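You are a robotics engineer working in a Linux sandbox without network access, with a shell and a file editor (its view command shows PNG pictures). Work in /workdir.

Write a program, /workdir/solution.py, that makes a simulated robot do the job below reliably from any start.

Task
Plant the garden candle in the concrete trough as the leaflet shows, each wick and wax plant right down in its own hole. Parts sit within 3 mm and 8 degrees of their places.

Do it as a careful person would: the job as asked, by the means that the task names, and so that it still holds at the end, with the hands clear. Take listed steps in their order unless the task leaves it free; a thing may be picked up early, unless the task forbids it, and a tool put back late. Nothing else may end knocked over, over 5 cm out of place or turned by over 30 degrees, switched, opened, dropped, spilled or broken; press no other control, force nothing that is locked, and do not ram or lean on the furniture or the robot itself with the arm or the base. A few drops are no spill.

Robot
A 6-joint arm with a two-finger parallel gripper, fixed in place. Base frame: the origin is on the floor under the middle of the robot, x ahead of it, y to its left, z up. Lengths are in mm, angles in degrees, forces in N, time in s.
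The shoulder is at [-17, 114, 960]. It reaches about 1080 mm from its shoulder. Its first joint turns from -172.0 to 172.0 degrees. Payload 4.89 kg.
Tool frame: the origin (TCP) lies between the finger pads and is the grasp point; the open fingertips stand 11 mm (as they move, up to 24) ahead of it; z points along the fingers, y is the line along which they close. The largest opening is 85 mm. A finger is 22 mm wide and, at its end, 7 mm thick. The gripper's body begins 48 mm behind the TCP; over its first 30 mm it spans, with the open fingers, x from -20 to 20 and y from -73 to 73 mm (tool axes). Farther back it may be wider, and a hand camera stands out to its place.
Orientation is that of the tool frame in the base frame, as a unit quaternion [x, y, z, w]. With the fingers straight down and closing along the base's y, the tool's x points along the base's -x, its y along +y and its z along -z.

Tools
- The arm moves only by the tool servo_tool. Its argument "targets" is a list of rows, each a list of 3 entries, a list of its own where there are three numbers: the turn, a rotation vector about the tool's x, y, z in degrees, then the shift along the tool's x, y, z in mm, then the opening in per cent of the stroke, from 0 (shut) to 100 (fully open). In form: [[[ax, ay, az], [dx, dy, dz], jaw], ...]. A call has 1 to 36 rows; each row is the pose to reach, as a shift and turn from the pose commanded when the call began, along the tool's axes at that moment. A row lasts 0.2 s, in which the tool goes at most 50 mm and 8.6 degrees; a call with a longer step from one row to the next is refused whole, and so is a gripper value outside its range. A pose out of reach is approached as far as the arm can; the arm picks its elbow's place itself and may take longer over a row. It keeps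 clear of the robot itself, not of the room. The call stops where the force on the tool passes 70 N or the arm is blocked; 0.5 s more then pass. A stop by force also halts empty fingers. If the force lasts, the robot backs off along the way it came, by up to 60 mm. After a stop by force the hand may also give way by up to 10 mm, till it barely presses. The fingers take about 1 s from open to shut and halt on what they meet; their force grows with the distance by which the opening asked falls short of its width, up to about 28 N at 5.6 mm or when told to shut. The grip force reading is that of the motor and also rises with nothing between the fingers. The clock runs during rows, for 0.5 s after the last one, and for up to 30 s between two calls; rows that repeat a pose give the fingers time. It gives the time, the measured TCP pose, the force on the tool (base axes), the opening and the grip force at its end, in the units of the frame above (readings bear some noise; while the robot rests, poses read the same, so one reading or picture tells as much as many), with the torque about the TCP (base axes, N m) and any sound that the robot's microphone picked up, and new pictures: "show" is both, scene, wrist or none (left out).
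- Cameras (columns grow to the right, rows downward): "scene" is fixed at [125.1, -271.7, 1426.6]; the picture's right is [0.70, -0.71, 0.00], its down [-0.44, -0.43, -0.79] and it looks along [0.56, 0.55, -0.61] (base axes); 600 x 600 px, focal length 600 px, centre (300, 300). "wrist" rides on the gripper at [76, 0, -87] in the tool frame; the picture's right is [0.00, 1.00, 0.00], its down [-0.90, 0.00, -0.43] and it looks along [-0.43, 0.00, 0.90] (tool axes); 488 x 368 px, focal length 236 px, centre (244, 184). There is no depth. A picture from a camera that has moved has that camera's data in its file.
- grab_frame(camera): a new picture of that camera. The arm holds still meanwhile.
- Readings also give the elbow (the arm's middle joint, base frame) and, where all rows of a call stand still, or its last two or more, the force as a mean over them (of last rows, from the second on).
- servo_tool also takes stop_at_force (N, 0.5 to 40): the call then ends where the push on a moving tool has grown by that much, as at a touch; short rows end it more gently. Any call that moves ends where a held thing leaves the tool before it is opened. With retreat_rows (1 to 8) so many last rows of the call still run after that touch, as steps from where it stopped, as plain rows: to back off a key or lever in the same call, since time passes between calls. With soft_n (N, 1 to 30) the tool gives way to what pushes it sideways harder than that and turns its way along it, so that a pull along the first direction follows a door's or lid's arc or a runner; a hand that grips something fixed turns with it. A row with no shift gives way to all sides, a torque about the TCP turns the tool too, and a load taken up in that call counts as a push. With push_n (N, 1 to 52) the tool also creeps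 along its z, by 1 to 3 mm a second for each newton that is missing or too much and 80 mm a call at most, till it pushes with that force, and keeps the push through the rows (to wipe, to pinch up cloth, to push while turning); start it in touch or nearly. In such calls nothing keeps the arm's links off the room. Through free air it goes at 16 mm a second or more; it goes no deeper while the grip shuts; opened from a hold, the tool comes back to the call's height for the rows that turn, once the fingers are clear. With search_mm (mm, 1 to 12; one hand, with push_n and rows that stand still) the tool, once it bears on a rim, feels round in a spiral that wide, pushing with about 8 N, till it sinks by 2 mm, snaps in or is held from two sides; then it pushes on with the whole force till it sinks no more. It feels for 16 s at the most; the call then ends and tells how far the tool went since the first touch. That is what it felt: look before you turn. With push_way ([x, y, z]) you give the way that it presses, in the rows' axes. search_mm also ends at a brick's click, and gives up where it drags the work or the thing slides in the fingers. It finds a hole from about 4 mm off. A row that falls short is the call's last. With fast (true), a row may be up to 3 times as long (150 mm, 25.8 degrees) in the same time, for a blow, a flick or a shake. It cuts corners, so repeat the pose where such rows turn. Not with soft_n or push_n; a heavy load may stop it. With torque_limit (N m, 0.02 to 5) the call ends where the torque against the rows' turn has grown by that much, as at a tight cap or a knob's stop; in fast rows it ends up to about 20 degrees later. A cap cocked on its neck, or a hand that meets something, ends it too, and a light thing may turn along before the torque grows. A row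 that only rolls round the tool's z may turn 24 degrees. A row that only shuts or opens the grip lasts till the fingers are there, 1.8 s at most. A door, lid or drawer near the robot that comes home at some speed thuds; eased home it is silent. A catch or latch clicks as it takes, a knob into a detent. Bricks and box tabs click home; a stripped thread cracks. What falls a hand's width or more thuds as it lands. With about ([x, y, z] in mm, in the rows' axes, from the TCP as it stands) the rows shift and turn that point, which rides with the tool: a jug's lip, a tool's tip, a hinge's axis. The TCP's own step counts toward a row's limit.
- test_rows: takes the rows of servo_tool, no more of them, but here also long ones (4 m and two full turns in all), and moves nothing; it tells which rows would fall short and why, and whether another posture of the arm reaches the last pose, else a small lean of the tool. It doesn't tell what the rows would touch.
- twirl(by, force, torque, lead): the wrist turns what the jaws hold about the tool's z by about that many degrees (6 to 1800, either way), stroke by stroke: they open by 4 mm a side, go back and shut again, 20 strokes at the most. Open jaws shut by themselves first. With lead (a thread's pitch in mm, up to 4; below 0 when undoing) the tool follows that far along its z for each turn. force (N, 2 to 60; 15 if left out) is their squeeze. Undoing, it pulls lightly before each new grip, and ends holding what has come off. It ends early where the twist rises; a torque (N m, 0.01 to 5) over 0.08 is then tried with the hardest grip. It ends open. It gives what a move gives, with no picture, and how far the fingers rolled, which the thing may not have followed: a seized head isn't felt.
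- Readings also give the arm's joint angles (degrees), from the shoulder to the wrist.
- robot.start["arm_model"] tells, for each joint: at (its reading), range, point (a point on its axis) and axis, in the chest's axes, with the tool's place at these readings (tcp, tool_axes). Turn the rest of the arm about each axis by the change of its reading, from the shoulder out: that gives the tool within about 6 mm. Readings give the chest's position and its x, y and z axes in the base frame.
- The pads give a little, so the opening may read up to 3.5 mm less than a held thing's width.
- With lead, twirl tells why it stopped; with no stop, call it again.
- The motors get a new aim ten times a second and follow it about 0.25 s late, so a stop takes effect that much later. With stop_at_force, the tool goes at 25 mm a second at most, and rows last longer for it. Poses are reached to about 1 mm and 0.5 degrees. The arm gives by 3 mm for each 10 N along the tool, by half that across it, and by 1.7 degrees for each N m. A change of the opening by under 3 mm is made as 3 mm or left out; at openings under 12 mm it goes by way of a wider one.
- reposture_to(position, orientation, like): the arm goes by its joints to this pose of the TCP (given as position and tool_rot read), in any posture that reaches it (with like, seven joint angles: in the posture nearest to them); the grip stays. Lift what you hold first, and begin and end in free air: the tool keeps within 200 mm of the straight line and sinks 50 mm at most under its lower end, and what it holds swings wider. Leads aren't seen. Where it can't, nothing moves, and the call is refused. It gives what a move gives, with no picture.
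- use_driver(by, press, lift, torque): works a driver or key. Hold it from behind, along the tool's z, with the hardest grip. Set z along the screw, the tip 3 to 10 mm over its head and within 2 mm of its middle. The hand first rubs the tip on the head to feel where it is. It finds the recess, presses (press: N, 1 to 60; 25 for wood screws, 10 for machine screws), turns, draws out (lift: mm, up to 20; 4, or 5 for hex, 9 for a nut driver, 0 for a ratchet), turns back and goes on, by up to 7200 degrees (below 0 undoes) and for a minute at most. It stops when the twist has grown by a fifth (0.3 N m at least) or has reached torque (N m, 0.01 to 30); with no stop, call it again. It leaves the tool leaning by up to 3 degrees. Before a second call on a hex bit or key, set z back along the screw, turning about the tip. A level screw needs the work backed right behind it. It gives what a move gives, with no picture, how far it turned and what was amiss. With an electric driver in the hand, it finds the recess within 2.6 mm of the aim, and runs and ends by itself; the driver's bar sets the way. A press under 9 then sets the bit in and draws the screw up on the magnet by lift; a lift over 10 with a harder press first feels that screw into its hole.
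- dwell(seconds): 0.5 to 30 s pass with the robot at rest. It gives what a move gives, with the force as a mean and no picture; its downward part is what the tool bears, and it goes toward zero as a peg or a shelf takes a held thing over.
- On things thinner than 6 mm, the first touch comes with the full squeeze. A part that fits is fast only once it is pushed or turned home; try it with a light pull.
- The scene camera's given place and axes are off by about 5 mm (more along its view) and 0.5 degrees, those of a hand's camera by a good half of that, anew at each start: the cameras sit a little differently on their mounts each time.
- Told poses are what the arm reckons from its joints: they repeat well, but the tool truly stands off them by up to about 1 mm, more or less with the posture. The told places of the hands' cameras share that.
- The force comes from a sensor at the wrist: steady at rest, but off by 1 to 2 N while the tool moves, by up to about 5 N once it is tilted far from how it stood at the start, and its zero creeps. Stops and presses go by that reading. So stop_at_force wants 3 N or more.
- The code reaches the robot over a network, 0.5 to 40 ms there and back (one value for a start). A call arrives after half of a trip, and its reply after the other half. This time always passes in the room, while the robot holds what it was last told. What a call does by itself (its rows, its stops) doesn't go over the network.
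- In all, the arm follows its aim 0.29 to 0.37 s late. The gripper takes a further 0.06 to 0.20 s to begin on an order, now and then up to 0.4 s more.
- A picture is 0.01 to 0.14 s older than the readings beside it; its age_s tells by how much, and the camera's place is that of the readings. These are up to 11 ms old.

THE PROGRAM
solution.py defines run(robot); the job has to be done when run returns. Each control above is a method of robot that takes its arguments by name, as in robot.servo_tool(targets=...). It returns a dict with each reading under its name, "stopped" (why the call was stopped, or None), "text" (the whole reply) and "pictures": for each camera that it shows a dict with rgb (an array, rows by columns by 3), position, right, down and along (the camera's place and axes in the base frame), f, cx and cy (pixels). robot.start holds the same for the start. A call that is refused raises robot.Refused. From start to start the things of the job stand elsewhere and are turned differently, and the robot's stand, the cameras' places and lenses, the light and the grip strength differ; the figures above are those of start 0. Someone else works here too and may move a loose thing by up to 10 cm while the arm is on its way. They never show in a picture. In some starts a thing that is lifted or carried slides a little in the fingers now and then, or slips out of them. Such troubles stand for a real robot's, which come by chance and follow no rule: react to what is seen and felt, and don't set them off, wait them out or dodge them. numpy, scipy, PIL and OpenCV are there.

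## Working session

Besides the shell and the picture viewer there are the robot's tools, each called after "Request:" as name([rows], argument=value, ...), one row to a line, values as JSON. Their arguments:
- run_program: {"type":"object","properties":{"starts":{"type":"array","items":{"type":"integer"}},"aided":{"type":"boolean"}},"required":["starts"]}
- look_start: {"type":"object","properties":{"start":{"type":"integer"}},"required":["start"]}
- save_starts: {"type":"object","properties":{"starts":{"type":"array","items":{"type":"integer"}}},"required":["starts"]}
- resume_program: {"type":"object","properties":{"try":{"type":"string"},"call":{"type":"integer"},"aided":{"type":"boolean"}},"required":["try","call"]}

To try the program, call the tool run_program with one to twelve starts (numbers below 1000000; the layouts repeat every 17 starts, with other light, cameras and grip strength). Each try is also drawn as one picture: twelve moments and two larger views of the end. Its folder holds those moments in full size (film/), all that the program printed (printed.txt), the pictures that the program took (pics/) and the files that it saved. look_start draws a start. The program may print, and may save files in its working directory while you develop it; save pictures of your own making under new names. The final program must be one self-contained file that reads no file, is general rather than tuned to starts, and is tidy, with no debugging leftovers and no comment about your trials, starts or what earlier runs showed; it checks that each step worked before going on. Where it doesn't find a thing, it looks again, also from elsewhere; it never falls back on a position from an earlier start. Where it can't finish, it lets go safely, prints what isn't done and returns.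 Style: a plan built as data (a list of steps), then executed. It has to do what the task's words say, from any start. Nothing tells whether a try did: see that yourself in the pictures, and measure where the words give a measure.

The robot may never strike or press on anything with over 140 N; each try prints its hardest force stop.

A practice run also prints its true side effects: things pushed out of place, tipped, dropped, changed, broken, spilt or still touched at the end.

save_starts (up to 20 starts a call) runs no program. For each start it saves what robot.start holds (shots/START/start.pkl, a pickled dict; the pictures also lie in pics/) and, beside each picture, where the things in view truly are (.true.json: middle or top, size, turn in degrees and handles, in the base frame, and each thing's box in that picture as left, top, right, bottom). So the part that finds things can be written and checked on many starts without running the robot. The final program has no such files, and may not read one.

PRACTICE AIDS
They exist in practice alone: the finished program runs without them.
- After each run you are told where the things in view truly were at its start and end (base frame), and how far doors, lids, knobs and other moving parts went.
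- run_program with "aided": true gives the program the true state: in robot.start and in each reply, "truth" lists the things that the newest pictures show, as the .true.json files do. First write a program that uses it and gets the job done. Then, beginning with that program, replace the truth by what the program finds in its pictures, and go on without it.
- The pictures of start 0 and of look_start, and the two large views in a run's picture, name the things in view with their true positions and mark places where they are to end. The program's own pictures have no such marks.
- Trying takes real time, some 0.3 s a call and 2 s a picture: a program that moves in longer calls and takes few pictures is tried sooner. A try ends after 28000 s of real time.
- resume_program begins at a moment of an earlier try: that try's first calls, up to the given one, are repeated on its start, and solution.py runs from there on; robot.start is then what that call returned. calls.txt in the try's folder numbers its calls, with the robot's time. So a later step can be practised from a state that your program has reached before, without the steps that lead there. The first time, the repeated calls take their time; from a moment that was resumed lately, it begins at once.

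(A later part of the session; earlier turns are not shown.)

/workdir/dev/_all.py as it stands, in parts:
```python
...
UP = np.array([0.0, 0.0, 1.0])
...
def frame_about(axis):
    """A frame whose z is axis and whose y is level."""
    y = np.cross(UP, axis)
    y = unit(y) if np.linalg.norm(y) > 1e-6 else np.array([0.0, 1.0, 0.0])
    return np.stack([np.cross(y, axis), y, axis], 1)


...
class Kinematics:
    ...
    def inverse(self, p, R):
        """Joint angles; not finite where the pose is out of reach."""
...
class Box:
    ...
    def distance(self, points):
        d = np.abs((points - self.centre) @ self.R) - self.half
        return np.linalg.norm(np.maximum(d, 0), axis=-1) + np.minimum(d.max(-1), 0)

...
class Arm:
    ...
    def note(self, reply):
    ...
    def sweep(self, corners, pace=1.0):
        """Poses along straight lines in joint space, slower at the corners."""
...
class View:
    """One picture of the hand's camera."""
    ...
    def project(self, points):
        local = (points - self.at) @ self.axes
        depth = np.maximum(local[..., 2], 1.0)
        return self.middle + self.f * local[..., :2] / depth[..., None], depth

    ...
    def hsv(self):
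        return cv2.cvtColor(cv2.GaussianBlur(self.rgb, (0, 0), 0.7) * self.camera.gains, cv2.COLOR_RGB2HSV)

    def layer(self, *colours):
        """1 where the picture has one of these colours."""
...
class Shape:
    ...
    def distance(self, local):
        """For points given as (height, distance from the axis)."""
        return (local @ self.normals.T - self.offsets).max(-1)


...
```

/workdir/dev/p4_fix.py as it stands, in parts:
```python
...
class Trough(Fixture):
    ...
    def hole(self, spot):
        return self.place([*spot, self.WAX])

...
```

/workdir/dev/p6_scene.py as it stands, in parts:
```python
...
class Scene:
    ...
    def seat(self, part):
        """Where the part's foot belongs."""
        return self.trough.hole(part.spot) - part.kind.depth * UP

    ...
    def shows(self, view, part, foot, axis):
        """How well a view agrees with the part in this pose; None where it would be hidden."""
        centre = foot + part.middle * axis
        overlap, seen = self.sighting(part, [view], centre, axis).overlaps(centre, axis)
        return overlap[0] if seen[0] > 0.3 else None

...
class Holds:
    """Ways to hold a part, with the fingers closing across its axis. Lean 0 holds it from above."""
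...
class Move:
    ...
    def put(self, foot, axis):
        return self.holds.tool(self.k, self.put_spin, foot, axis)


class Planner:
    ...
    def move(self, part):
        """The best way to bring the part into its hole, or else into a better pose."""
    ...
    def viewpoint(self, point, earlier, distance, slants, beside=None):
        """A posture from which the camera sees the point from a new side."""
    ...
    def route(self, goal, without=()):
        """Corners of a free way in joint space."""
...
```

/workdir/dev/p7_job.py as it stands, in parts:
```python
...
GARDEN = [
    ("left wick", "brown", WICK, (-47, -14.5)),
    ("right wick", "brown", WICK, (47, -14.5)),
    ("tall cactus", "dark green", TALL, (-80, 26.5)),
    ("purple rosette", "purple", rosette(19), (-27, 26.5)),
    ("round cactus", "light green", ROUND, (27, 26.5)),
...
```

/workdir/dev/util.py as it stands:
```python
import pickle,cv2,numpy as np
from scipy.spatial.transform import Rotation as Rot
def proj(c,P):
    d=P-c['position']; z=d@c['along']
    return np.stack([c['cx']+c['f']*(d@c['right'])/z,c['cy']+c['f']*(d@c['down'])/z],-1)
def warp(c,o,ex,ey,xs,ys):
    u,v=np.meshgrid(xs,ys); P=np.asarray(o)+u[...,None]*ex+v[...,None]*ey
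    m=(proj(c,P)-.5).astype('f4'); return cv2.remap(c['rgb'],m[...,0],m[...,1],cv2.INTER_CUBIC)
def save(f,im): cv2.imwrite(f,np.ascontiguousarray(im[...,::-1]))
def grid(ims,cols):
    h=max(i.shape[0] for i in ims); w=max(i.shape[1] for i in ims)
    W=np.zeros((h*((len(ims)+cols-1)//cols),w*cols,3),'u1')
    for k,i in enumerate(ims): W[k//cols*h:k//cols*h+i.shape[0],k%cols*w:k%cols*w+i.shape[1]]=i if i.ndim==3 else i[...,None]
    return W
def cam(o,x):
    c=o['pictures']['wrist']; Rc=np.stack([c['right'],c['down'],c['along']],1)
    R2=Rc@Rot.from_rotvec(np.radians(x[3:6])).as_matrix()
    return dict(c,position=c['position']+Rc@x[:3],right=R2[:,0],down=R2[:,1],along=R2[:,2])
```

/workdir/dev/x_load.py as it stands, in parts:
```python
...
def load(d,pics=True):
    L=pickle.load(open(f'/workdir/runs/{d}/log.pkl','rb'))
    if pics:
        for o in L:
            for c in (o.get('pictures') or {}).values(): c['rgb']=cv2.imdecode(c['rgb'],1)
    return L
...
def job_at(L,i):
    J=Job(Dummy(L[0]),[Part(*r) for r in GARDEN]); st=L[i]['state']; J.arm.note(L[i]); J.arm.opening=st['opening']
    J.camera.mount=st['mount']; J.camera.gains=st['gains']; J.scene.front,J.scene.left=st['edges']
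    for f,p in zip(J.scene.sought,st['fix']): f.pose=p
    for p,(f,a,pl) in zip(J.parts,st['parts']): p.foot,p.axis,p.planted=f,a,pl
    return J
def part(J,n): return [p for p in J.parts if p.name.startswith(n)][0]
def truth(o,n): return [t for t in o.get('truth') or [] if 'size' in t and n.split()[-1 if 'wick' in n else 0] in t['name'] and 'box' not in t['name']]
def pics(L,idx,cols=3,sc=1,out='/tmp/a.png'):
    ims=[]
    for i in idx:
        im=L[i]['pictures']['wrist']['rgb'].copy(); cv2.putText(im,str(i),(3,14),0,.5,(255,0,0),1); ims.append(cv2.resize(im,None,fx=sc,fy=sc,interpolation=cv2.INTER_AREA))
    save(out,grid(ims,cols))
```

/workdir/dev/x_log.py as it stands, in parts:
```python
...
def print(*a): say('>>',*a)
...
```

View /tmp/a.png

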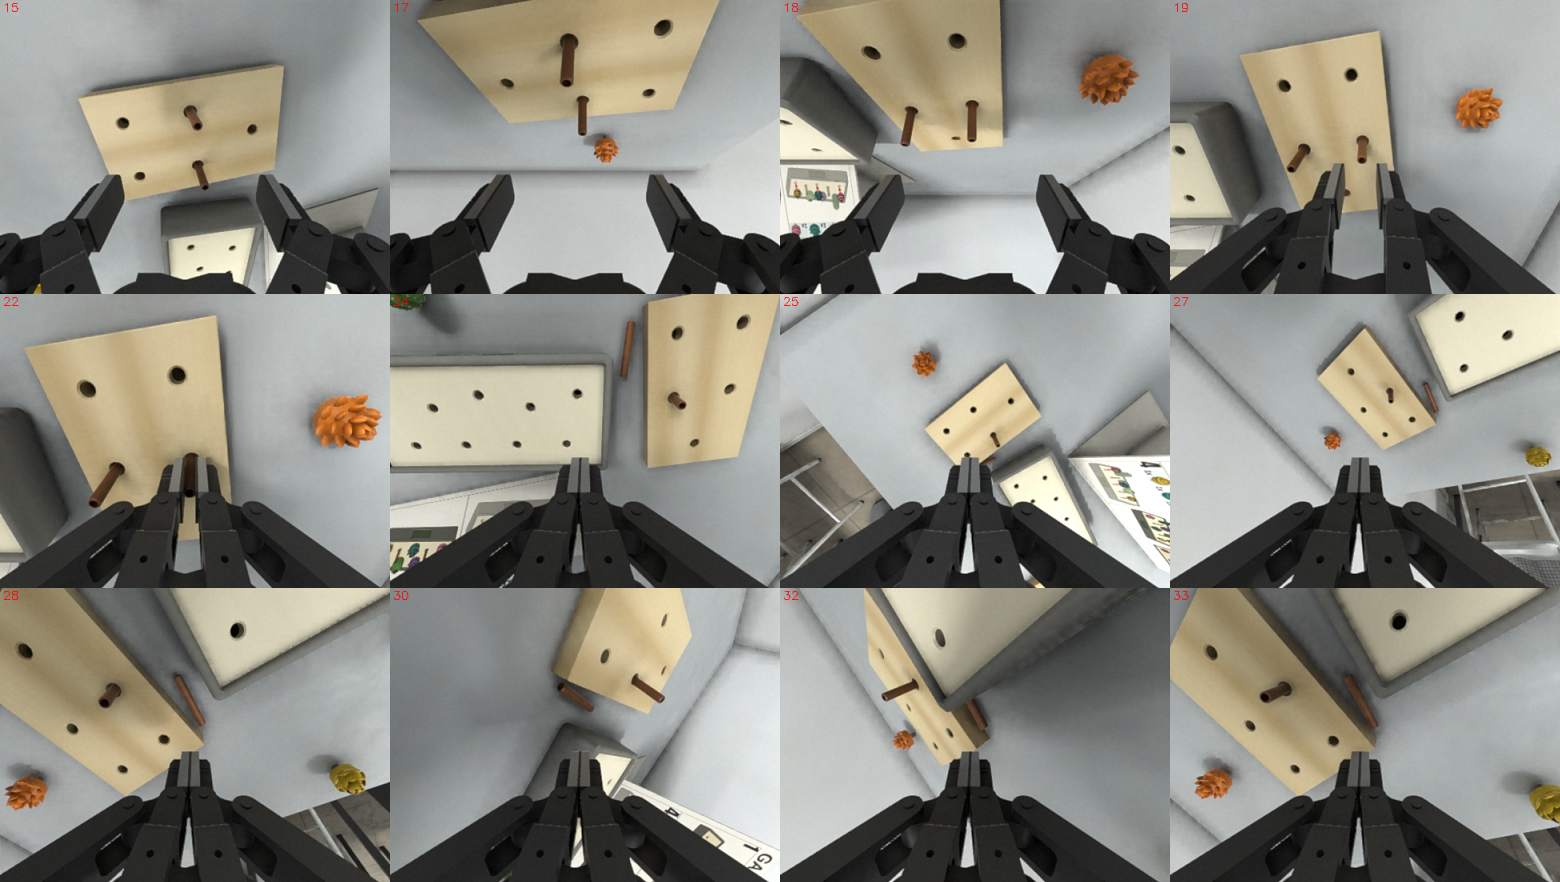

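```bash
cd /workdir && cat > /tmp/t.py <<'E'
exec(open('/workdir/dev/x_load.py').read())
L=load('010_start7')
print(L[24]['text'][:900])
print(open('/workdir/runs/010_start7/calls.txt').read().split('\n')[23][:1500])
L=load('010_start16')
for i in range(160,170): print(i,L[i]['tag'],L[i]['position'],L[i]['width'],L[i]['stopped'],truth(L[i],'yellow'))
E
python /tmp/t.py | cut -c1-1500; ls runs/010_start7
```

```text
clock: 76.3
position: [776.6, 356.0, 874.1]
tool_rot: [0.001, 1.0, 0.004, 0.015]
ft_force: [0.6, 0.1, -0.1]
torque: [-0.04, 0.09, 0.0]
width: 0.0
finger_force: 22.8
joint angles: [16.8, 47.4, 0.0, 62.6, 111.8, 90.1, 16.9]
elbow: [358.1, 96.9, 1247.0]
joints allow a turn about the tool's z of: [150.0, -190.0]
chest position: [0.1, 0.0, 959.9]
chest axes: [[1.0, -0.0002, 0.0], [0.0002, 1.0, 0.0], [0.0, 0.0, 1.0]]
stopped in row 7: the held thing left the tool; the commanded pose is now the measured one
24 76.3 s servo_tool
160 plant/bring/examine/look_at [720.7, 604.0, 829.4] 0.0 None [{'name': 'yellow wax bloom', 'centre': [740.0, 593.0, 759.0], 'size': [34.0, 34.0, 39.0], 'yaw': -120.0, 'tilt': 0, 'foot_top_z': [740.0, 779.0]}]
161 plant/bring/examine/look_at [719.8, 607.1, 834.5] 0.0 None [{'name': 'yellow wax bloom', 'centre': [740.0, 593.0, 759.0], 'size': [34.0, 34.0, 39.0], 'yaw': -120.0, 'tilt': 0, 'foot_top_z': [740.0, 779.0]}]
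162 plant/bring/examine/look_at [727.8, 573.4, 841.6] 0.0 None [{'name': 'yellow wax bloom', 'centre': [740.0, 593.0, 759.0], 'size': [34.0, 34.0, 39.0], 'yaw': -120.0, 'tilt': 0, 'foot_top_z': [740.0, 779.0]}]
163 plant/bring/pick [729.3, 576.4, 822.5] 47.2 None [{'name': 'yellow wax bloom', 'centre': [740.0, 593.0, 759.0], 'size': [34.0, 34.0, 39.0], 'yaw': -120.0, 'tilt': 0, 'foot_top_z': [740.0, 779.0]}]
164 plant/bring/pick [733.1, 581.2, 809.0] 47.2 None [{'name': 'yellow wax bloom', 'centre': [740.0, 593.0, 759.0], 'size': [34.0, 34.0, 39.0], 'yaw': -120.0, 'tilt': 0, 'foot_top_z': [740.0, 779.0]}]
165 plant/bring/pick [738.2, 591.4, 781.6] 47.2 None [{'name': 'yellow wax bloom', 'centre': [740.0, 593.0, 759.0], 'size': [34.0, 34.0, 39.0], 'yaw': -120.0, 'tilt': 0, 'foot_top_z': [740.0, 779.0]}]
166 plant/bring/pick [738.2, 591.3, 781.5] 34.0 None [{'name': 'yellow wax bloom', 'centre': [740.0, 594.0, 760.0], 'size': [34.0, 34.0, 39.0], 'yaw': -120.0, 'tilt': 0, 'foot_top_z': [740.0, 779.0]}]
167 plant/bring/pick [738.1, 591.2, 816.1] 34.0 None [{'name': 'yellow wax bloom', 'centre': [740.0, 594.0, 794.0], 'size': [34.0, 34.0, 39.0], 'yaw': -120.0, 'tilt': 0, 'foot_top_z': [774.0, 814.0]}]
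168 plant/bring/insert/find_hole/look_at [771.4, 475.8, 841.4] 0.0 stopped in row 4: the held thing left the tool; the commanded pose is now the measured one [{'name': 'yellow wax bloom', 'centre': [747.0, 542.0, 759.0], 'size': [34.0, 34.0, 39.0], 'yaw': 171.0, 'tilt': 112, 'foot_top_z': [731.0, 788.0]}]
169 plant/bring/examine/search/look_over/look_at [741.6, 542.8, 984.6] 0.0 None [{'name': 'yellow wax bloom', 'centre': [747.0, 542.0, 759.0], 'size': [34.0, 34.0, 39.0], 'yaw': 171.0, 'tilt': 112, 'foot_top_z': [731.0, 788.0]}]
calls.txt
film
film.png
log.pkl
pics
printed.txt
solution.py
trace.txt
```

```bash
cd /workdir && cat > /tmp/t.py <<'E'
exec(open('/workdir/dev/x_load.py').read())
L=load('010_start7')
J=job_at(L,23); w=J.parts[1]; arm=J.arm
f,a,_=L[22]['state']['parts'][1]
R22=Rot.from_quat(L[22]['tool_rot']).as_matrix()
J.planner.load=(f+w.points@frame_about(a).T-L[22]['position'])@R22
w.foot=None
for goal in [L[24]['state']['q']]:
    # goal unknown: use planner
    pass
tr=J.scene.trough
from types import SimpleNamespace
print(J.parts[0].foot)
holds=Holds(w); 
w.foot,w.axis=f,a; J.arm.note(L[18]); mv=J.planner.move(w); w.foot=None; J.arm.note(L[23])
p,R=mv.put(J.scene.seat(w),UP)
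q=J.planner.viewpoint(tr.hole(w.spot),[],190,(8,20,32),arm.kin.inverse(p+35*UP,R))
c=J.planner.route(q,[w]); print(np.array(c))
for p,R in arm.sweep(c)[:9]: print(p, (p+J.planner.load@R.T).min(0)[2], J.parts[0].distance(p+J.planner.load@R.T).min())
E
python /tmp/t.py | cut -c1-1500
```

```text
[751.6 453.8 743.9]
[[ 27.8  59.2  46.6 105.8  90.2  27.6]
 [ 27.8  56.2  46.6 102.8  90.2  27.6]
 [  6.4  38.9  78.1 120.6  90.4   6.4]]
[740.3 509.2 848.2] 797.5691716492935 48.68048868408732
[737.  507.5 867.5] 816.8709126445782 47.7244643473075
[744.9 487.5 868.7] 818.0901408159418 26.576257677474292
[758.3 446.8 870.9] 820.2864494446181 24.364698498963435
[768.6 405.1 872.8] 822.2008711769823 43.58836624418727
[775.4 362.7 874.5] 823.8144939162241 86.13243313242457
[778.9 319.9 875.8] 825.1056765078953 128.65577042788243
[778.8 276.9 876.7] 826.0504921140907 170.91399409440152
[775.1 234.1 877.3] 826.6264767351151 212.8621290847251
```

```bash
cd /workdir && cat > /tmp/t.py <<'E'
exec(open('/workdir/dev/x_load.py').read())
L=load('010_start2')
last=None
for i,o in enumerate(L):
    t=truth(o,'teal')
    if t and o.get('pictures'):
        s=(t[0]['centre'],t[0]['tilt'],t[0]['yaw'])
        if s!=last: print(i,o['clock'],s); last=s
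print(L[-1]['state']['edges'],L[-1]['state']['fix'])
L=load('010_start12')
print([ (i,truth(o,'teal')) for i,o in enumerate(L) if truth(o,'teal')][:1])
print(L[150]['state']['parts'][7], L[150]['state']['fix'])
pics(L,[i for i in range(144,152) if L[i].get('pictures')][:6],3,1)
E
python /tmp/t.py | cut -c1-700; tail -30 runs/010_start2/printed.txt | cut -c1-600
```

```text
0 0.0 ([827.0, -158.0, 760.0], 137, 4.0)
1 2.3 ([827.0, -163.0, 760.0], 137, 4.0)
2 5.0 ([828.0, -169.0, 760.0], 137, 4.0)
3 7.7 ([829.0, -175.0, 760.0], 137, 4.0)
4 9.8 ([830.0, -180.0, 760.0], 137, 4.0)
5 12.7 ([831.0, -186.0, 760.0], 137, 4.0)
6 14.8 ([831.0, -191.0, 760.0], 137, 4.0)
7 17.4 ([832.0, -196.0, 760.0], 137, 4.0)
8 20.3 ([833.0, -203.0, 760.0], 137, 4.0)
9 26.6 ([835.0, -216.0, 760.0], 137, 4.0)
10 31.8 ([836.0, -228.0, 760.0], 137, 4.0)
12 40.2 ([839.0, -246.0, 760.0], 137, 4.0)
14 47.3 ([841.0, -262.0, 760.0], 137, 4.0)
15 54.6 ([843.0, -278.0, 760.0], 137, 4.0)
16 59.9 ([845.0, -289.0, 760.0], 137, 4.0)
17 64.5 ([846.0, -299.0, 760.0], 137, 4.0)
18 69.7 ([848.0, -311.0, 760.0], 137, 4.0)
21 74.2 ([849.0, -321.0, 760.0], 137, 4.0)
23 78.4 ([850.0, -330.0, 760.0], 137, 4.0)
24 79.8 ([851.0, -333.0, 760.0], 137, 4.0)
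30 91.6 ([854.0, -358.0, 760.0], 137, 4.0)
35 101.6 ([857.0, -380.0, 760.0], 137, 4.0)
37 108.5 ([859.0, -395.0, 760.0], 137, 4.0)
38 113.2 ([861.0, -406.0, 760.0], 137, 4.0)
39 118.3 ([862.0, -417.0, 760.0], 137, 4.0)
42 122.9 ([863.0, -427.0, 760.0], 137, 4.0)
44 126.5 ([864.0, -435.0, 760.0], 137, 4.0)
45 128.1 ([865.0, -438.0, 760.0], 137, 4.0)
51 140.5 ([869.0, -465.0, 760.0], 137, 4.0)
56 151.3 ([872.0, -489.0, 760.0], 137, 4.0)
58 158.7 ([874.0, -505.0, 760.0], 137, 4.0)
59 163.8 ([876.0, -516.0, 760.0], 137, 4.0)
60 168.1 ([877.0, -526.0, 760.0], 137, 4.0)
63 172.5 ([878.0, -535.0, 760.0], 137, 4.0)
65 176.9 ([879.0, -545.0, 760.0], 137, 4.0)
66 178.3 ([880.0, -548.0, 760.0], 137, 4.0)
72 189.5 ([883.0, -572.0, 760.0], 137, 4.0)
77 199.8 ([886.0, -595.0, 760.0], 137, 4.0)
78 205.1 ([888.0, -606.0, 760.0], 137, 4.0)
79 209.1 ([889.0, -615.0, 760.0], 137, 4.0)
80 212.8 ([890.0, -623.0, 760.0], 137, 4.0)
83 217.6 ([892.0, -634.0, 760.0], 137, 4.0)
85 223.4 ([893.0, -646.0, 760.0], 137, 4.0)
86 225.0 ([894.0, -650.0, 760.0], 137, 4.0)
92 236.7 ([897.0, -675.0, 760.0], 137, 4.0)
97 246.6 ([900.0, -697.0, 760.0], 137, 4.0)
99 254.3 ([903.0, -714.0, 760.0], 137, 4.0)
100 259.1 ([904.0, -724.0, 760.0], 137, 4.0)
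101 263.9 ([905.0, -735.0, 760.0], 137, 4.0)
104 269.4 ([907.0, -747.0, 760.0], 137, 4.0)
106 274.2 ([908.0, -757.0, 760.0], 137, 4.0)
107 275.8 ([909.0, -761.0, 760.0], 137, 4.0)
113 287.4 ([912.0, -786.0, 760.0], 137, 4.0)
118 297.1 ([915.0, -807.0, 760.0], 137, 4.0)
119 303.8 ([917.0, -822.0, 760.0], 137, 4.0)
121 313.5 ([920.0, -843.0, 760.0], 137, 4.0)
122 318.7 ([922.0, -854.0, 760.0], 137, 4.0)
126 324.3 ([923.0, -867.0, 760.0], 137, 4.0)
128 329.5 ([925.0, -878.0, 760.0], 137, 4.0)
129 331.1 ([925.0, -882.0, 760.0], 137, 4.0)
135 343.0 ([929.0, -884.0, 760.0], 136, 4.0)
(np.float64(450.0), np.float64(760.0)) [array([678.6, 254.4, 283.4]), array([803.9, 335.7, -90.2]), array([ 935.7, -475.4,  -90.1]), array([757. ,  -9.5,  94.8]), array([659.2, 463.1,  89.8]), array([ 598.5, -152.5,    2.1]), array([ 573.3, -238.3,   -4.1]), array([ 757.7, -207.3,   98.1])]
[(0, [{'name': 'teal wax rosette', 'centre': [639.0, 201.0, 760.0], 'size': [40.0, 40.0, 39.0], 'yaw': 162.0, 'tilt': 136, 'foot_top_z': [726.0, 794.0]}])]
(array([636.5, 215.3, 782.2]), array([ 0.2, -0.6, -0.7]), False) [array([542.3, 301.2,  96.3]), array([736.1, 291.5, -89.9]), array([ 833.7, -425.1,  -89.9]), array([603.5,  70.5,  77.6]), array([557.2, 514.1,  89.9]), array([ 496.8, -100.4,    2.1]), array([ 472. , -186. ,   -4.5]), array([ 656.9, -156.3,   97.5])]
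>> Not done: teal rosette
```

View /tmp/a.png

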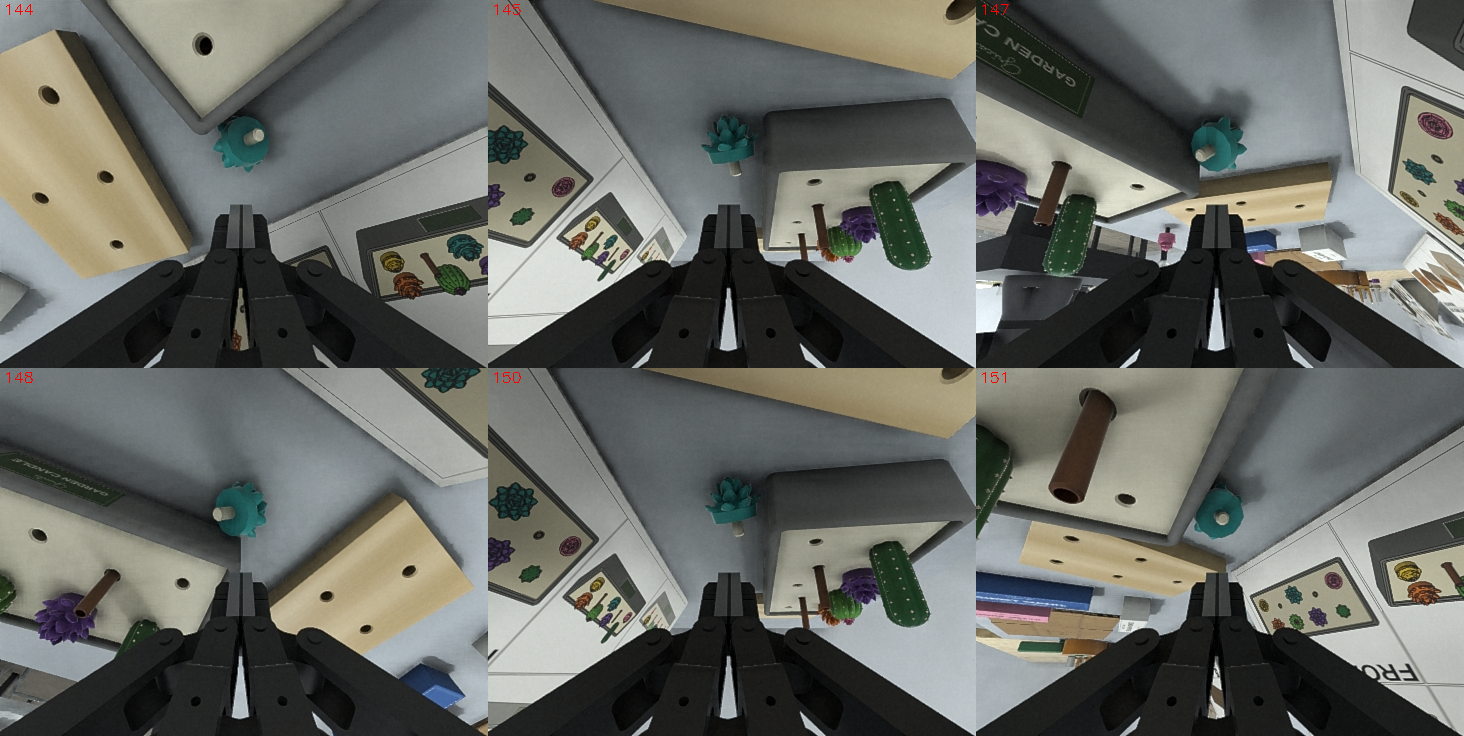

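```bash
cd /workdir && cat > /tmp/t.py <<'E'
exec(open('/workdir/dev/x_load.py').read())
def tr(d,a,b):
    on=False
    for l in open(f'/workdir/runs/{d}/trace.txt'):
        if l.startswith('#'): n=int(l.split()[0][1:]); on=a<=n<=b
        if on: print(l.rstrip()[:170])
for d,i,n in [('010_start10',209,'teal'),('010_start11',141,'orange'),('010_start11',206,'teal'),('010_start12',103,'orange'),('010_start14',116,'orange'),('010_start15',184,'yellow'),('010_start3',179,'teal'),('010_start3',183,'teal'),('010_start3',188,'teal')]:
    L=load(d,False); k=[j for j,r in enumerate(GARDEN) if r[0].startswith(n)][0]
    f,a,_=L[i+1]['state']['parts'][k]; print(d,i,truth(L[i],n),f+19.5*a,a*100, truth(L[i+1],n)[0]['centre'])
tr('010_start2',400,412); tr('010_start2',434,458); tr('010_start12',66,78); tr('010_start9',47,60)
E
python /tmp/t.py | cut -c1-300
```

```text
010_start10 209 [{'name': 'teal wax rosette', 'centre': [585.0, 316.0, 759.0], 'size': [40.0, 40.0, 39.0], 'yaw': -27.0, 'tilt': 0, 'foot_top_z': [740.0, 779.0]}] [584.9 316.9 759.9] [ 10.7 -13.4  98.5] [585.0, 316.0, 759.0]
010_start11 141 [{'name': 'orange wax rosette', 'centre': [733.0, 639.0, 759.0], 'size': [38.0, 38.0, 39.0], 'yaw': -58.0, 'tilt': 0, 'foot_top_z': [740.0, 779.0]}] [733.8 640.2 759.9] [ -3.4 -14.9  98.8] [733.0, 639.0, 759.0]
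010_start11 206 [{'name': 'teal wax rosette', 'centre': [582.0, -80.0, 759.0], 'size': [40.0, 40.0, 39.0], 'yaw': 11.0, 'tilt': 0, 'foot_top_z': [740.0, 779.0]}] [583.1 -79.6 759.9] [-13.   -8.7  98.8] [582.0, -80.0, 759.0]
010_start12 103 [{'name': 'orange wax rosette', 'centre': [437.0, 603.0, 759.0], 'size': [38.0, 38.0, 39.0], 'yaw': -35.0, 'tilt': 0, 'foot_top_z': [740.0, 779.0]}] [436.1 603.  759.8] [24.8 -3.7 96.8] [437.0, 603.0, 759.0]
010_start14 116 [{'name': 'orange wax rosette', 'centre': [671.0, 555.0, 759.0], 'size': [38.0, 38.0, 39.0], 'yaw': 45.0, 'tilt': 0, 'foot_top_z': [740.0, 779.0]}] [671.3 554.6 759.9] [-17.2   5.3  98.4] [671.0, 555.0, 759.0]
010_start15 184 [{'name': 'yellow wax bloom', 'centre': [723.0, 533.0, 759.0], 'size': [34.0, 34.0, 39.0], 'yaw': -54.0, 'tilt': 0, 'foot_top_z': [740.0, 779.0]}] [723.2 533.6 759.9] [-18.6  -5.2  98.1] [723.0, 533.0, 759.0]
010_start3 179 [{'name': 'teal wax rosette', 'centre': [552.0, 174.0, 760.0], 'size': [40.0, 40.0, 39.0], 'yaw': -77.0, 'tilt': 137, 'foot_top_z': [728.0, 793.0]}] [565.2 173.1 764.9] [ 62.9 -11.  -77. ] [535.0, 176.0, 760.0]
010_start3 183 [{'name': 'teal wax rosette', 'centre': [506.0, 177.0, 760.0], 'size': [40.0, 40.0, 39.0], 'yaw': -77.0, 'tilt': 136, 'foot_top_z': [729.0, 791.0]}] [528.  176.1 762.8] [ 69.7  -8.6 -71.2] [506.0, 177.0, 760.0]
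010_start3 188 [{'name': 'teal wax rosette', 'centre': [506.0, 177.0, 760.0], 'size': [40.0, 40.0, 39.0], 'yaw': -77.0, 'tilt': 136, 'foot_top_z': [729.0, 791.0]}] [505.2 176.4 759.3] [ 69.4   5.2 -71.8] [506.0, 177.0, 760.0]
#400 yellow insert/find_hole/look_at t 1274.6 cpu 0.1 [675.9, 161.3, 879.7] tilt 15 F [1.3, -0.1, 0.4] w 33.6 P
#401 yellow plant/bring/insert t 1276.0 cpu 0.1 [677.2, 161.5, 843.9] tilt 22 F [1.5, -0.4, 0.9] w 33.6 P
#402 yellow plant/bring/insert t 1276.9 cpu 0.0 [676.4, 161.0, 831.5] tilt 22 F [1.4, 0.0, 0.9] w 33.6
#403 yellow plant/bring/insert t 1279.2 cpu 0.0 [677.3, 161.5, 819.7] tilt 21 F [3.1, 1.4, 0.2] w 33.6  stopped in row 9: the force on the tool changed by as much as was 
#404 yellow plant/bring/insert t 1281.1 cpu 0.0 [677.0, 161.3, 816.1] tilt 21 F [3.0, 1.6, 2.5] w 33.6
#405 yellow plant/bring/insert t 1299.7 cpu 0.0 [677.7, 162.3, 809.1] tilt 23 F [-2.0, -2.4, 9.9] w 33.6   [0.4, 0.8, -0.1]
#406 yellow plant/bring/insert t 1302.0 cpu 0.0 [678.0, 162.3, 809.1] tilt 23 F [-3.4, -2.4, 14.2] w 33.6
#407 yellow bring/insert/let_go t 1304.2 cpu 0.0 [677.9, 162.3, 809.2] tilt 23 F [1.5, 0.3, 1.2] w 41.6
#408 yellow bring/insert/let_go t 1305.9 cpu 0.0 [687.2, 178.0, 844.9] tilt 23 F [1.3, -0.1, 0.7] w 41.6
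#409 yellow plant/bring/press_home t 1307.8 cpu 0.1 [675.5, 157.9, 886.3] tilt 0 F [0.4, -0.2, 0.1] w 0.0 P
#410 yellow plant/bring/press_home t 1308.9 cpu 0.0 [674.6, 158.7, 845.3] tilt 0 F [0.3, 0.0, 0.9] w 0.0
#411 yellow plant/bring/press_home t 1311.6 cpu 0.0 [675.4, 158.2, 830.6] tilt 0 F [0.1, 0.1, 0.9] w 0.0  stopped in row 9: the force on the tool changed by as much as wa
#412 yellow plant/bring/press_home t 1313.9 cpu 0.0 [675.4, 158.2, 830.5] tilt 0 F [-3.3, -0.4, 13.9] w 0.0
>> press height -0.7
#434 pink b plant/bring/press_home t 1365.8 cpu 0.0 [631.0, 338.2, 830.6] tilt 0 F [-3.6, -1.3, 15.9] w 0.0
>> press height -0.6
#435 pink b plant/bring/press_home t 1367.3 cpu 0.0 [631.2, 339.1, 870.0] tilt 0 F [-0.1, 0.1, -0.1] w 0.0
#436  inspect/look_at t 1369.0 cpu 0.0 [681.8, 252.3, 948.6] tilt 3 F [0.1, 0.5, 0.0] w 0.0 P
#437  inspect/look_at t 1374.1 cpu 0.0 [655.2, 295.6, 941.5] tilt 18 F [0.6, -1.6, 0.2] w 0.0 P
#438 yellow search/look_over/look_at t 1377.1 cpu 0.4 [632.2, 282.9, 986.2] tilt 6 F [0.3, -0.8, 0.1] w 0.0 P
#439 yellow search/look_over/look_at t 1382.0 cpu 0.0 [686.6, 191.3, 973.6] tilt 14 F [-0.2, 1.1, 0.2] w 0.0
#440 yellow search/look_over/look_at t 1383.7 cpu 0.0 [696.3, 173.5, 973.3] tilt 17 F [-0.7, 1.5, 0.6] w 0.0 P
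#441 yellow examine/search/sweep_table t 1388.2 cpu 0.2 [430.5, -100.3, 1040.4] tilt 0 F [0.3, 0.0, 0.5] w 0.0 P
#442 yellow examine/search/sweep_table t 1390.9 cpu 0.0 [429.1, 220.1, 1039.8] tilt 0 F [0.2, -0.3, 0.0] w 0.0 P
#443 yellow examine/search/sweep_table t 1393.6 cpu 0.0 [430.7, 539.5, 1040.2] tilt 0 F [0.4, 0.1, 0.2] w 0.0 P
#444 yellow examine/search/sweep_table t 1395.7 cpu 0.0 [569.8, 400.0, 1039.9] tilt 0 F [0.4, 0.1, 0.0] w 0.0 P
#445 yellow examine/search/sweep_table t 1398.6 cpu 0.0 [570.1, 39.9, 1040.8] tilt 0 F [0.4, 0.0, 0.4] w 0.0 P
#446 yellow examine/search/sweep_table t 1400.9 cpu 0.0 [720.9, -159.3, 1060.5] tilt 11 F [-0.2, -0.1, -0.1] w 0.0 P
#447 yellow examine/search/sweep_table t 1403.8 cpu 0.0 [717.8, 199.8, 1059.3] tilt 12 F [-0.1, -0.8, -0.5] w 0.0 P
#448 yellow examine/search/sweep_table t 1406.5 cpu 0.0 [721.3, 520.6, 1060.1] tilt 11 F [-0.1, -0.7, -0.1] w 0.0 P
#449 yellow search/look_over/look_at t 1409.9 cpu 0.6 [701.5, 300.0, 984.2] tilt 11 F [0.8, 0.3, 0.5] w 0.0 P
#450 yellow search/look_over/look_at t 1414.4 cpu 0.0 [703.4, 162.7, 969.4] tilt 21 F [-0.8, 1.4, 1.0] w 0.0 P
#451 yellow search/look_over/look_at t 1417.2 cpu 0.0 [948.8, -42.0, 984.6] tilt 11 F [0.0, -0.4, 0.1] w 0.0 P
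#452 yellow search/look_over/look_at t 1422.1 cpu 0.0 [956.4, 6.6, 978.4] tilt 17 F [0.1, -0.8, 0.3] w 0.0
#453 yellow search/look_over/look_at t 1424.3 cpu 0.0 [957.9, 22.2, 978.1] tilt 19 F [0.2, -1.2, -0.3] w 0.0 P
#454 yellow bring/examine/look_at t 1430.3 cpu 0.3 [883.1, -657.6, 855.2] tilt 48 F [-0.6, -2.9, 1.2] w 0.0 P
#455 yellow search/look_over/look_at t 1432.2 cpu 0.2 [857.7, -615.5, 959.6] tilt 33 F [-0.1, -2.1, 0.2] w 0.0 P
#456 yellow search/look_over/look_at t 1437.2 cpu 0.0 [837.7, -631.8, 952.3] tilt 35 F [-0.1, -1.9, 0.3] w 0.0
#457 yellow search/look_over/look_at t 1440.8 cpu 0.0 [822.4, -639.0, 946.8] tilt 37 F [-0.2, -2.4, 0.4] w 0.0 P
#458 yellow examine/search/sweep_table t 1445.5 cpu 0.2 [430.3, -99.4, 1042.2] tilt 0 F [0.8, -0.2, 0.0] w 0.0 P
#66 tall c plant/bring/insert t 178.9 cpu 0.2 [540.1, 210.4, 849.4] tilt 52 F [-1.6, 3.2, 0.3] w 23.2 P
#67 tall c plant/bring/insert t 179.7 cpu 0.0 [539.4, 210.7, 836.4] tilt 52 F [-1.1, 3.5, -0.1] w 23.2
#68 tall c plant/bring/insert t 181.8 cpu 0.0 [539.7, 210.8, 826.0] tilt 52 F [-0.5, 3.6, 0.5] w 23.2  stopped in row 8: the force on the tool changed by as much as was a
#69 tall c plant/bring/insert t 183.6 cpu 0.0 [540.4, 210.7, 820.9] tilt 52 F [1.5, 2.4, 0.7] w 23.2
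#70 tall c plant/bring/insert t 202.6 cpu 0.0 [540.5, 208.6, 814.1] tilt 54 F [-2.2, 0.1, 9.9] w 23.2   [0.1, -2.0, -0.7]
#71 tall c plant/bring/insert t 204.8 cpu 0.0 [540.8, 208.7, 814.1] tilt 54 F [-2.5, 1.7, 13.9] w 23.2
#72 tall c bring/insert/let_go t 206.3 cpu 0.0 [540.6, 208.6, 814.1] tilt 54 F [-0.7, 3.6, 0.3] w 32.1
#73 tall c bring/insert/let_go t 207.9 cpu 0.0 [571.8, 189.5, 835.4] tilt 53 F [-1.1, 3.9, -0.1] w 32.1
#74 tall c plant/bring/press_home t 213.6 cpu 0.0 [525.1, 220.2, 918.8] tilt 0 F [-0.6, 0.5, 0.3] w 0.0 P
#75 tall c plant/bring/press_home t 214.6 cpu 0.0 [525.2, 219.5, 877.0] tilt 0 F [-0.1, 0.7, 0.2] w 0.0
#76 tall c plant/bring/press_home t 217.3 cpu 0.0 [524.7, 219.3, 862.2] tilt 0 F [-0.6, 0.8, 0.6] w 0.0  stopped in row 9: the force on the tool changed by as much as was
#77 tall c plant/bring/press_home t 219.5 cpu 0.0 [525.5, 219.3, 862.1] tilt 0 F [-3.2, 0.2, 15.3] w 0.0
>> press height -1.1
#78 tall c plant/bring/press_home t 220.9 cpu 0.0 [524.5, 219.7, 902.8] tilt 0 F [-0.7, 0.6, -0.6] w 0.0
#47 right  plant/bring/insert t 131.8 cpu 0.0 [652.5, 245.3, 839.7] tilt 7 F [-0.6, -0.2, 0.3] w 7.6
#48 right  plant/bring/insert t 134.0 cpu 0.0 [652.4, 245.1, 829.1] tilt 7 F [-0.4, -0.8, -0.4] w 7.6  stopped in row 8: the force on the tool changed by as much as was a
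#49 right  plant/bring/insert t 135.9 cpu 0.0 [652.7, 245.0, 816.4] tilt 7 F [-2.1, -0.3, 7.6] w 7.6
#50 right  plant/bring/insert t 138.1 cpu 0.0 [652.9, 245.1, 816.3] tilt 7 F [-3.9, -1.3, 16.8] w 7.6
#51 right  bring/insert/let_go t 140.0 cpu 0.0 [652.8, 245.0, 816.4] tilt 7 F [0.0, 0.1, 0.4] w 15.5
#52 right  bring/insert/let_go t 141.9 cpu 0.0 [656.1, 248.9, 854.3] tilt 7 F [-0.4, 0.2, -0.2] w 15.5
#53 right  plant/bring/press_home t 143.2 cpu 0.0 [651.4, 244.1, 897.6] tilt 0 F [0.3, 0.2, -0.5] w 0.0 P
>> right wick: it doesn't stand in its hole
#54 right  bring/examine/look_at t 144.8 cpu 0.1 [640.3, 223.7, 869.5] tilt 3 F [0.6, -0.2, 0.3] w 0.0 P
#55 right  bring/examine/look_at t 147.8 cpu 0.5 [747.8, 208.8, 853.4] tilt 32 F [-0.7, 0.2, 0.1] w 0.0 P
#56 right  bring/examine/look_at t 153.0 cpu 1.1 [702.0, 276.0, 850.2] tilt 24 F [-0.2, -0.1, 0.1] w 0.0 P
#57 right  bring/examine/look_at t 159.1 cpu 0.2 [669.8, 252.2, 860.4] tilt 3 F [0.2, 0.3, -0.1] w 0.0 P
#58 right  bring/examine/look_at t 163.4 cpu 0.2 [632.7, 257.3, 865.3] tilt 37 F [0.1, 0.8, -0.4] w 0.0 P
#59 right  plant/bring/press_home t 166.2 cpu 0.3 [651.2, 244.0, 897.2] tilt 0 F [0.3, 0.0, -0.7] w 0.0 P
#60 right  plant/bring/press_home t 167.3 cpu 0.0 [651.2, 243.9, 856.1] tilt 0 F [0.2, 0.1, -0.1] w 0.0
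```

```bash
cd /workdir && cat > /tmp/t.py <<'E'
exec(open('/workdir/dev/x_load.py').read())
for d in sorted(glob.glob('/workdir/runs/010*')+glob.glob('/workdir/runs/009*')):
    d=os.path.basename(d); L=load(d,False)
    for n in ['tall','purple','round','orange','pink','teal','yellow']:
        if d=='010_start2' and n=='teal': continue
        H=[]
        for i,o in enumerate(L):
            t=truth(o,n)
            if 'pick' in o.get('tag','') and o['part'].startswith(n) and o['state']['opening']==0: break
            if t and o.get('pictures') and (not H or np.linalg.norm(np.array(t[0]['centre'])-H[-1][2])>2.5): H.append((i,o['clock'],np.array(t[0]['centre']),t[0]['tilt']))
        if len(H)>1: print(d,n,[(i,c,x[:2].astype(int).tolist(),t) for i,c,x,t in H][:14])
L=load('010_start2')
J=job_at(L,437); y=part(J,'yellow')
ims=[]
for i in (436,437):
    v=View(L[i],J.camera); print(J.scene.shows(v,y,J.scene.seat(y),UP)); ims+= [v.rgb.astype('u1'),np.dstack([v.layer('yellow')*255]*3).astype('u1')]
    px=v.project(J.scene.seat(y)+25*UP)[0].astype(int); print(v.hsv[px[1]-6:px[1]+7:3,px[0]-6:px[0]+7:3].reshape(-1,3).T*[[1],[100],[1]])
save('/tmp/a.png',grid(ims,2))
E
python /tmp/t.py | cut -c1-500
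```

```text
010_start3 teal [(0, 0.0, [646, 185], 0), (177, 447.1, [578, 172], 137), (178, 452.1, [566, 173], 137), (179, 457.4, [552, 174], 137), (180, 463.5, [535, 176], 137), (181, 465.7, [529, 177], 137), (182, 471.4, [513, 179], 137), (183, 476.0, [506, 177], 136)]
0.8996658018558262
[[ 44.6  43.9  43.7  42.9  44.   43.9  43.2  42.8  43.8  46.7  43.7  43.2  43.3  44.2  45.9  43.4  43.   45.4  45.8  49.6  44.9  43.   46.4  44.   49. ]
 [ 77.3  92.   90.1  84.9  77.1  82.4  92.3  83.1  81.   66.6  92.5  88.5  73.7  91.8  72.8  94.6  85.1  83.5  72.   60.1  89.5  80.2  67.9  90.8  65. ]
 [146.5 111.2 113.6 138.5 174.5 151.6 115.7 145.3 164.5 227.6 117.4 125.4 179.9 134.4 196.9 106.9 123.1 150.1 208.6 249.5 144.3 144.2 220.1 125.8 200.5]]
0.8980024057308943
[[ 46.5  45.3  44.4  45.5  44.   47.3  45.3  45.5  44.3  45.   47.   46.1  45.9  44.4  43.7  46.2  46.7  44.5  44.7  44.   46.3  46.2  43.1  44.7  44.8]
 [ 76.6  81.1  75.6  77.1  81.6  80.3  80.6  80.7  79.9  77.2  82.1  85.4  80.2  82.9  81.1  69.5  78.3  87.4  82.3  80.5  71.2  78.9  83.5  82.6  78.6]
 [190.6 161.1 163.6 161.7 120.2 179.4 161.1 157.9 145.1 154.6 177.1 159.3 157.6 139.5 136.9 207.8 177.6 131.7 145.2 130.5 201.2 173.9 131.9 123.3 133.8]]
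```

View /tmp/a.png

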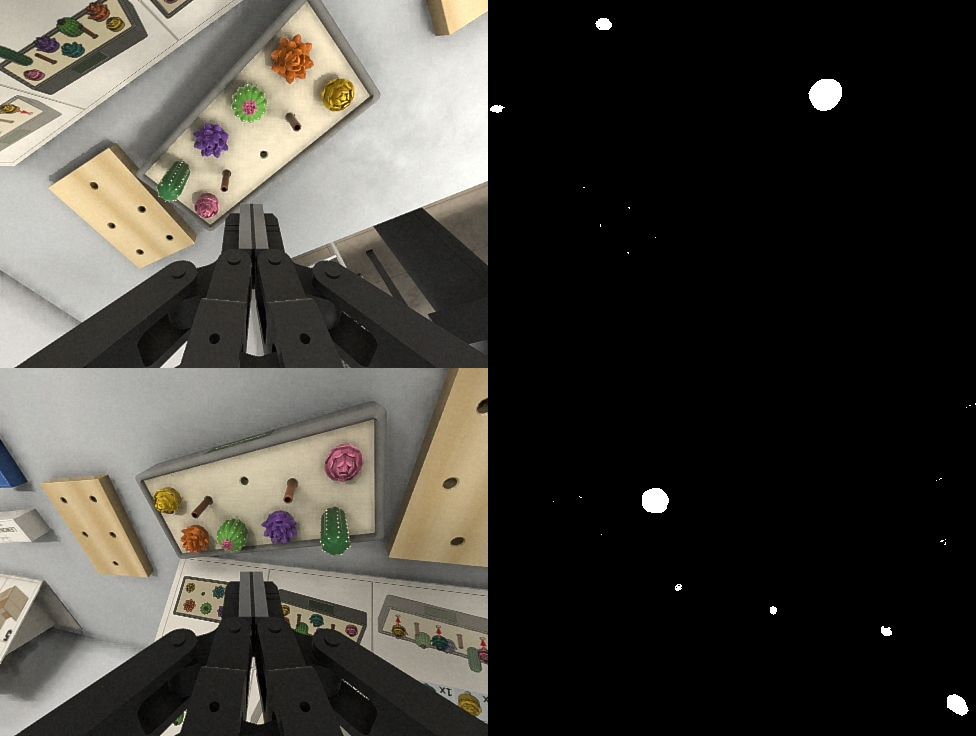

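```bash
cd /workdir && cat > /tmp/t.py <<'E'
exec(open('/workdir/dev/x_load.py').read())
L=load('010_start3')
for i in range(165,181):
    o=L[i]; t=truth(o,'teal'); print(i,o['part'][:5],o['tag'][-20:],o['clock'],o['position'],o['ft_force'],'P' if o.get('pictures') else '',[(x['centre'],x['tilt']) for x in t], o['state']['parts'][7][0])
print(L[175]['state']['fix'])
pics(L,[i for i in range(168,181) if L[i].get('pictures')][:9],3,.8)
E
python /tmp/t.py | cut -c1-300
```

```text
165 yello rt/find_hole/look_at 424.9 [729.5, 187.9, 877.6] [-1.1, 0.5, 0.0] P [([646.0, 185.0, 759.0], 0)] [646.2 185.5 740. ]
166 yello plant/bring/insert 426.5 [728.8, 188.8, 843.5] [-0.6, -0.4, -0.1] P [([646.0, 185.0, 759.0], 0)] [646.2 185.5 740. ]
167 yello plant/bring/insert 427.4 [729.0, 188.7, 830.4] [-0.5, -0.3, 0.5]  [([646.0, 185.0, 759.0], 0)] [646.2 185.5 740. ]
168 yello plant/bring/insert 430.5 [729.4, 187.7, 808.9] [-0.8, 0.0, 0.8]  [([646.0, 185.0, 759.0], 0)] [646.2 185.5 740. ]
169 yello plant/bring/insert 432.8 [729.6, 187.8, 808.4] [-4.0, -1.4, 13.9]  [([646.0, 185.0, 759.0], 0)] [646.2 185.5 740. ]
170 yello /bring/insert/let_go 434.3 [729.6, 187.8, 808.4] [-0.3, -0.5, 0.6]  [([646.0, 185.0, 759.0], 0)] [646.2 185.5 740. ]
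171 yello /bring/insert/let_go 436.2 [737.9, 196.7, 845.7] [-0.3, -0.5, -0.1]  [([646.0, 185.0, 759.0], 0)] [646.2 185.5 740. ]
172 yello ant/bring/press_home 437.7 [724.9, 185.4, 886.3] [0.0, -0.2, -1.0] P [([646.0, 185.0, 759.0], 0)] [646.2 185.5 740. ]
173 yello ant/bring/press_home 438.9 [726.0, 184.8, 844.5] [0.1, -0.3, -0.1]  [([646.0, 185.0, 759.0], 0)] [646.2 185.5 740. ]
174 yello ant/bring/press_home 441.5 [726.0, 184.7, 831.1] [0.5, -0.6, 0.7]  [([646.0, 185.0, 759.0], 0)] [646.2 185.5 740. ]
175 yello ant/bring/press_home 443.8 [726.0, 184.7, 831.0] [-4.0, -0.9, 15.3]  [([646.0, 185.0, 759.0], 0)] [646.2 185.5 740. ]
176 yello ant/bring/press_home 445.4 [725.3, 185.9, 869.6] [-0.3, -0.3, -0.6]  [([646.0, 185.0, 759.0], 0)] [646.2 185.5 740. ]
177 teal  ring/examine/look_at 447.1 [626.2, 174.0, 842.9] [0.2, -0.6, -0.4] P [([578.0, 172.0, 760.0], 137)] [646.2 185.5 740. ]
178 teal  ring/examine/look_at 452.1 [602.4, 175.9, 871.0] [0.7, -0.2, -0.8] P [([566.0, 173.0, 760.0], 137)] [584.6 179.4 804.6]
179 teal  ring/examine/look_at 457.4 [572.5, 145.9, 832.8] [0.0, -0.2, -0.4] P [([552.0, 174.0, 760.0], 137)] [555.8 171.2 773.3]
180 teal  plant/bring/pick 463.5 [593.3, 167.6, 812.2] [-0.6, -0.5, 0.1] P [([535.0, 176.0, 760.0], 137)] [552.9 175.3 779.9]
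[array([752.5, 278.1, 269.9]), array([874.4, 327.3, -91.9]), array([ 989.3, -426.6,  -90.2]), array([708.5,  65.6,  90.1]), array([650.5, 549.9,  84. ]), array([649.6, -99.3,   1.9]), array([ 624.4, -184. ,  176.4]), array([ 810.5, -154.7,   98.2])]
```

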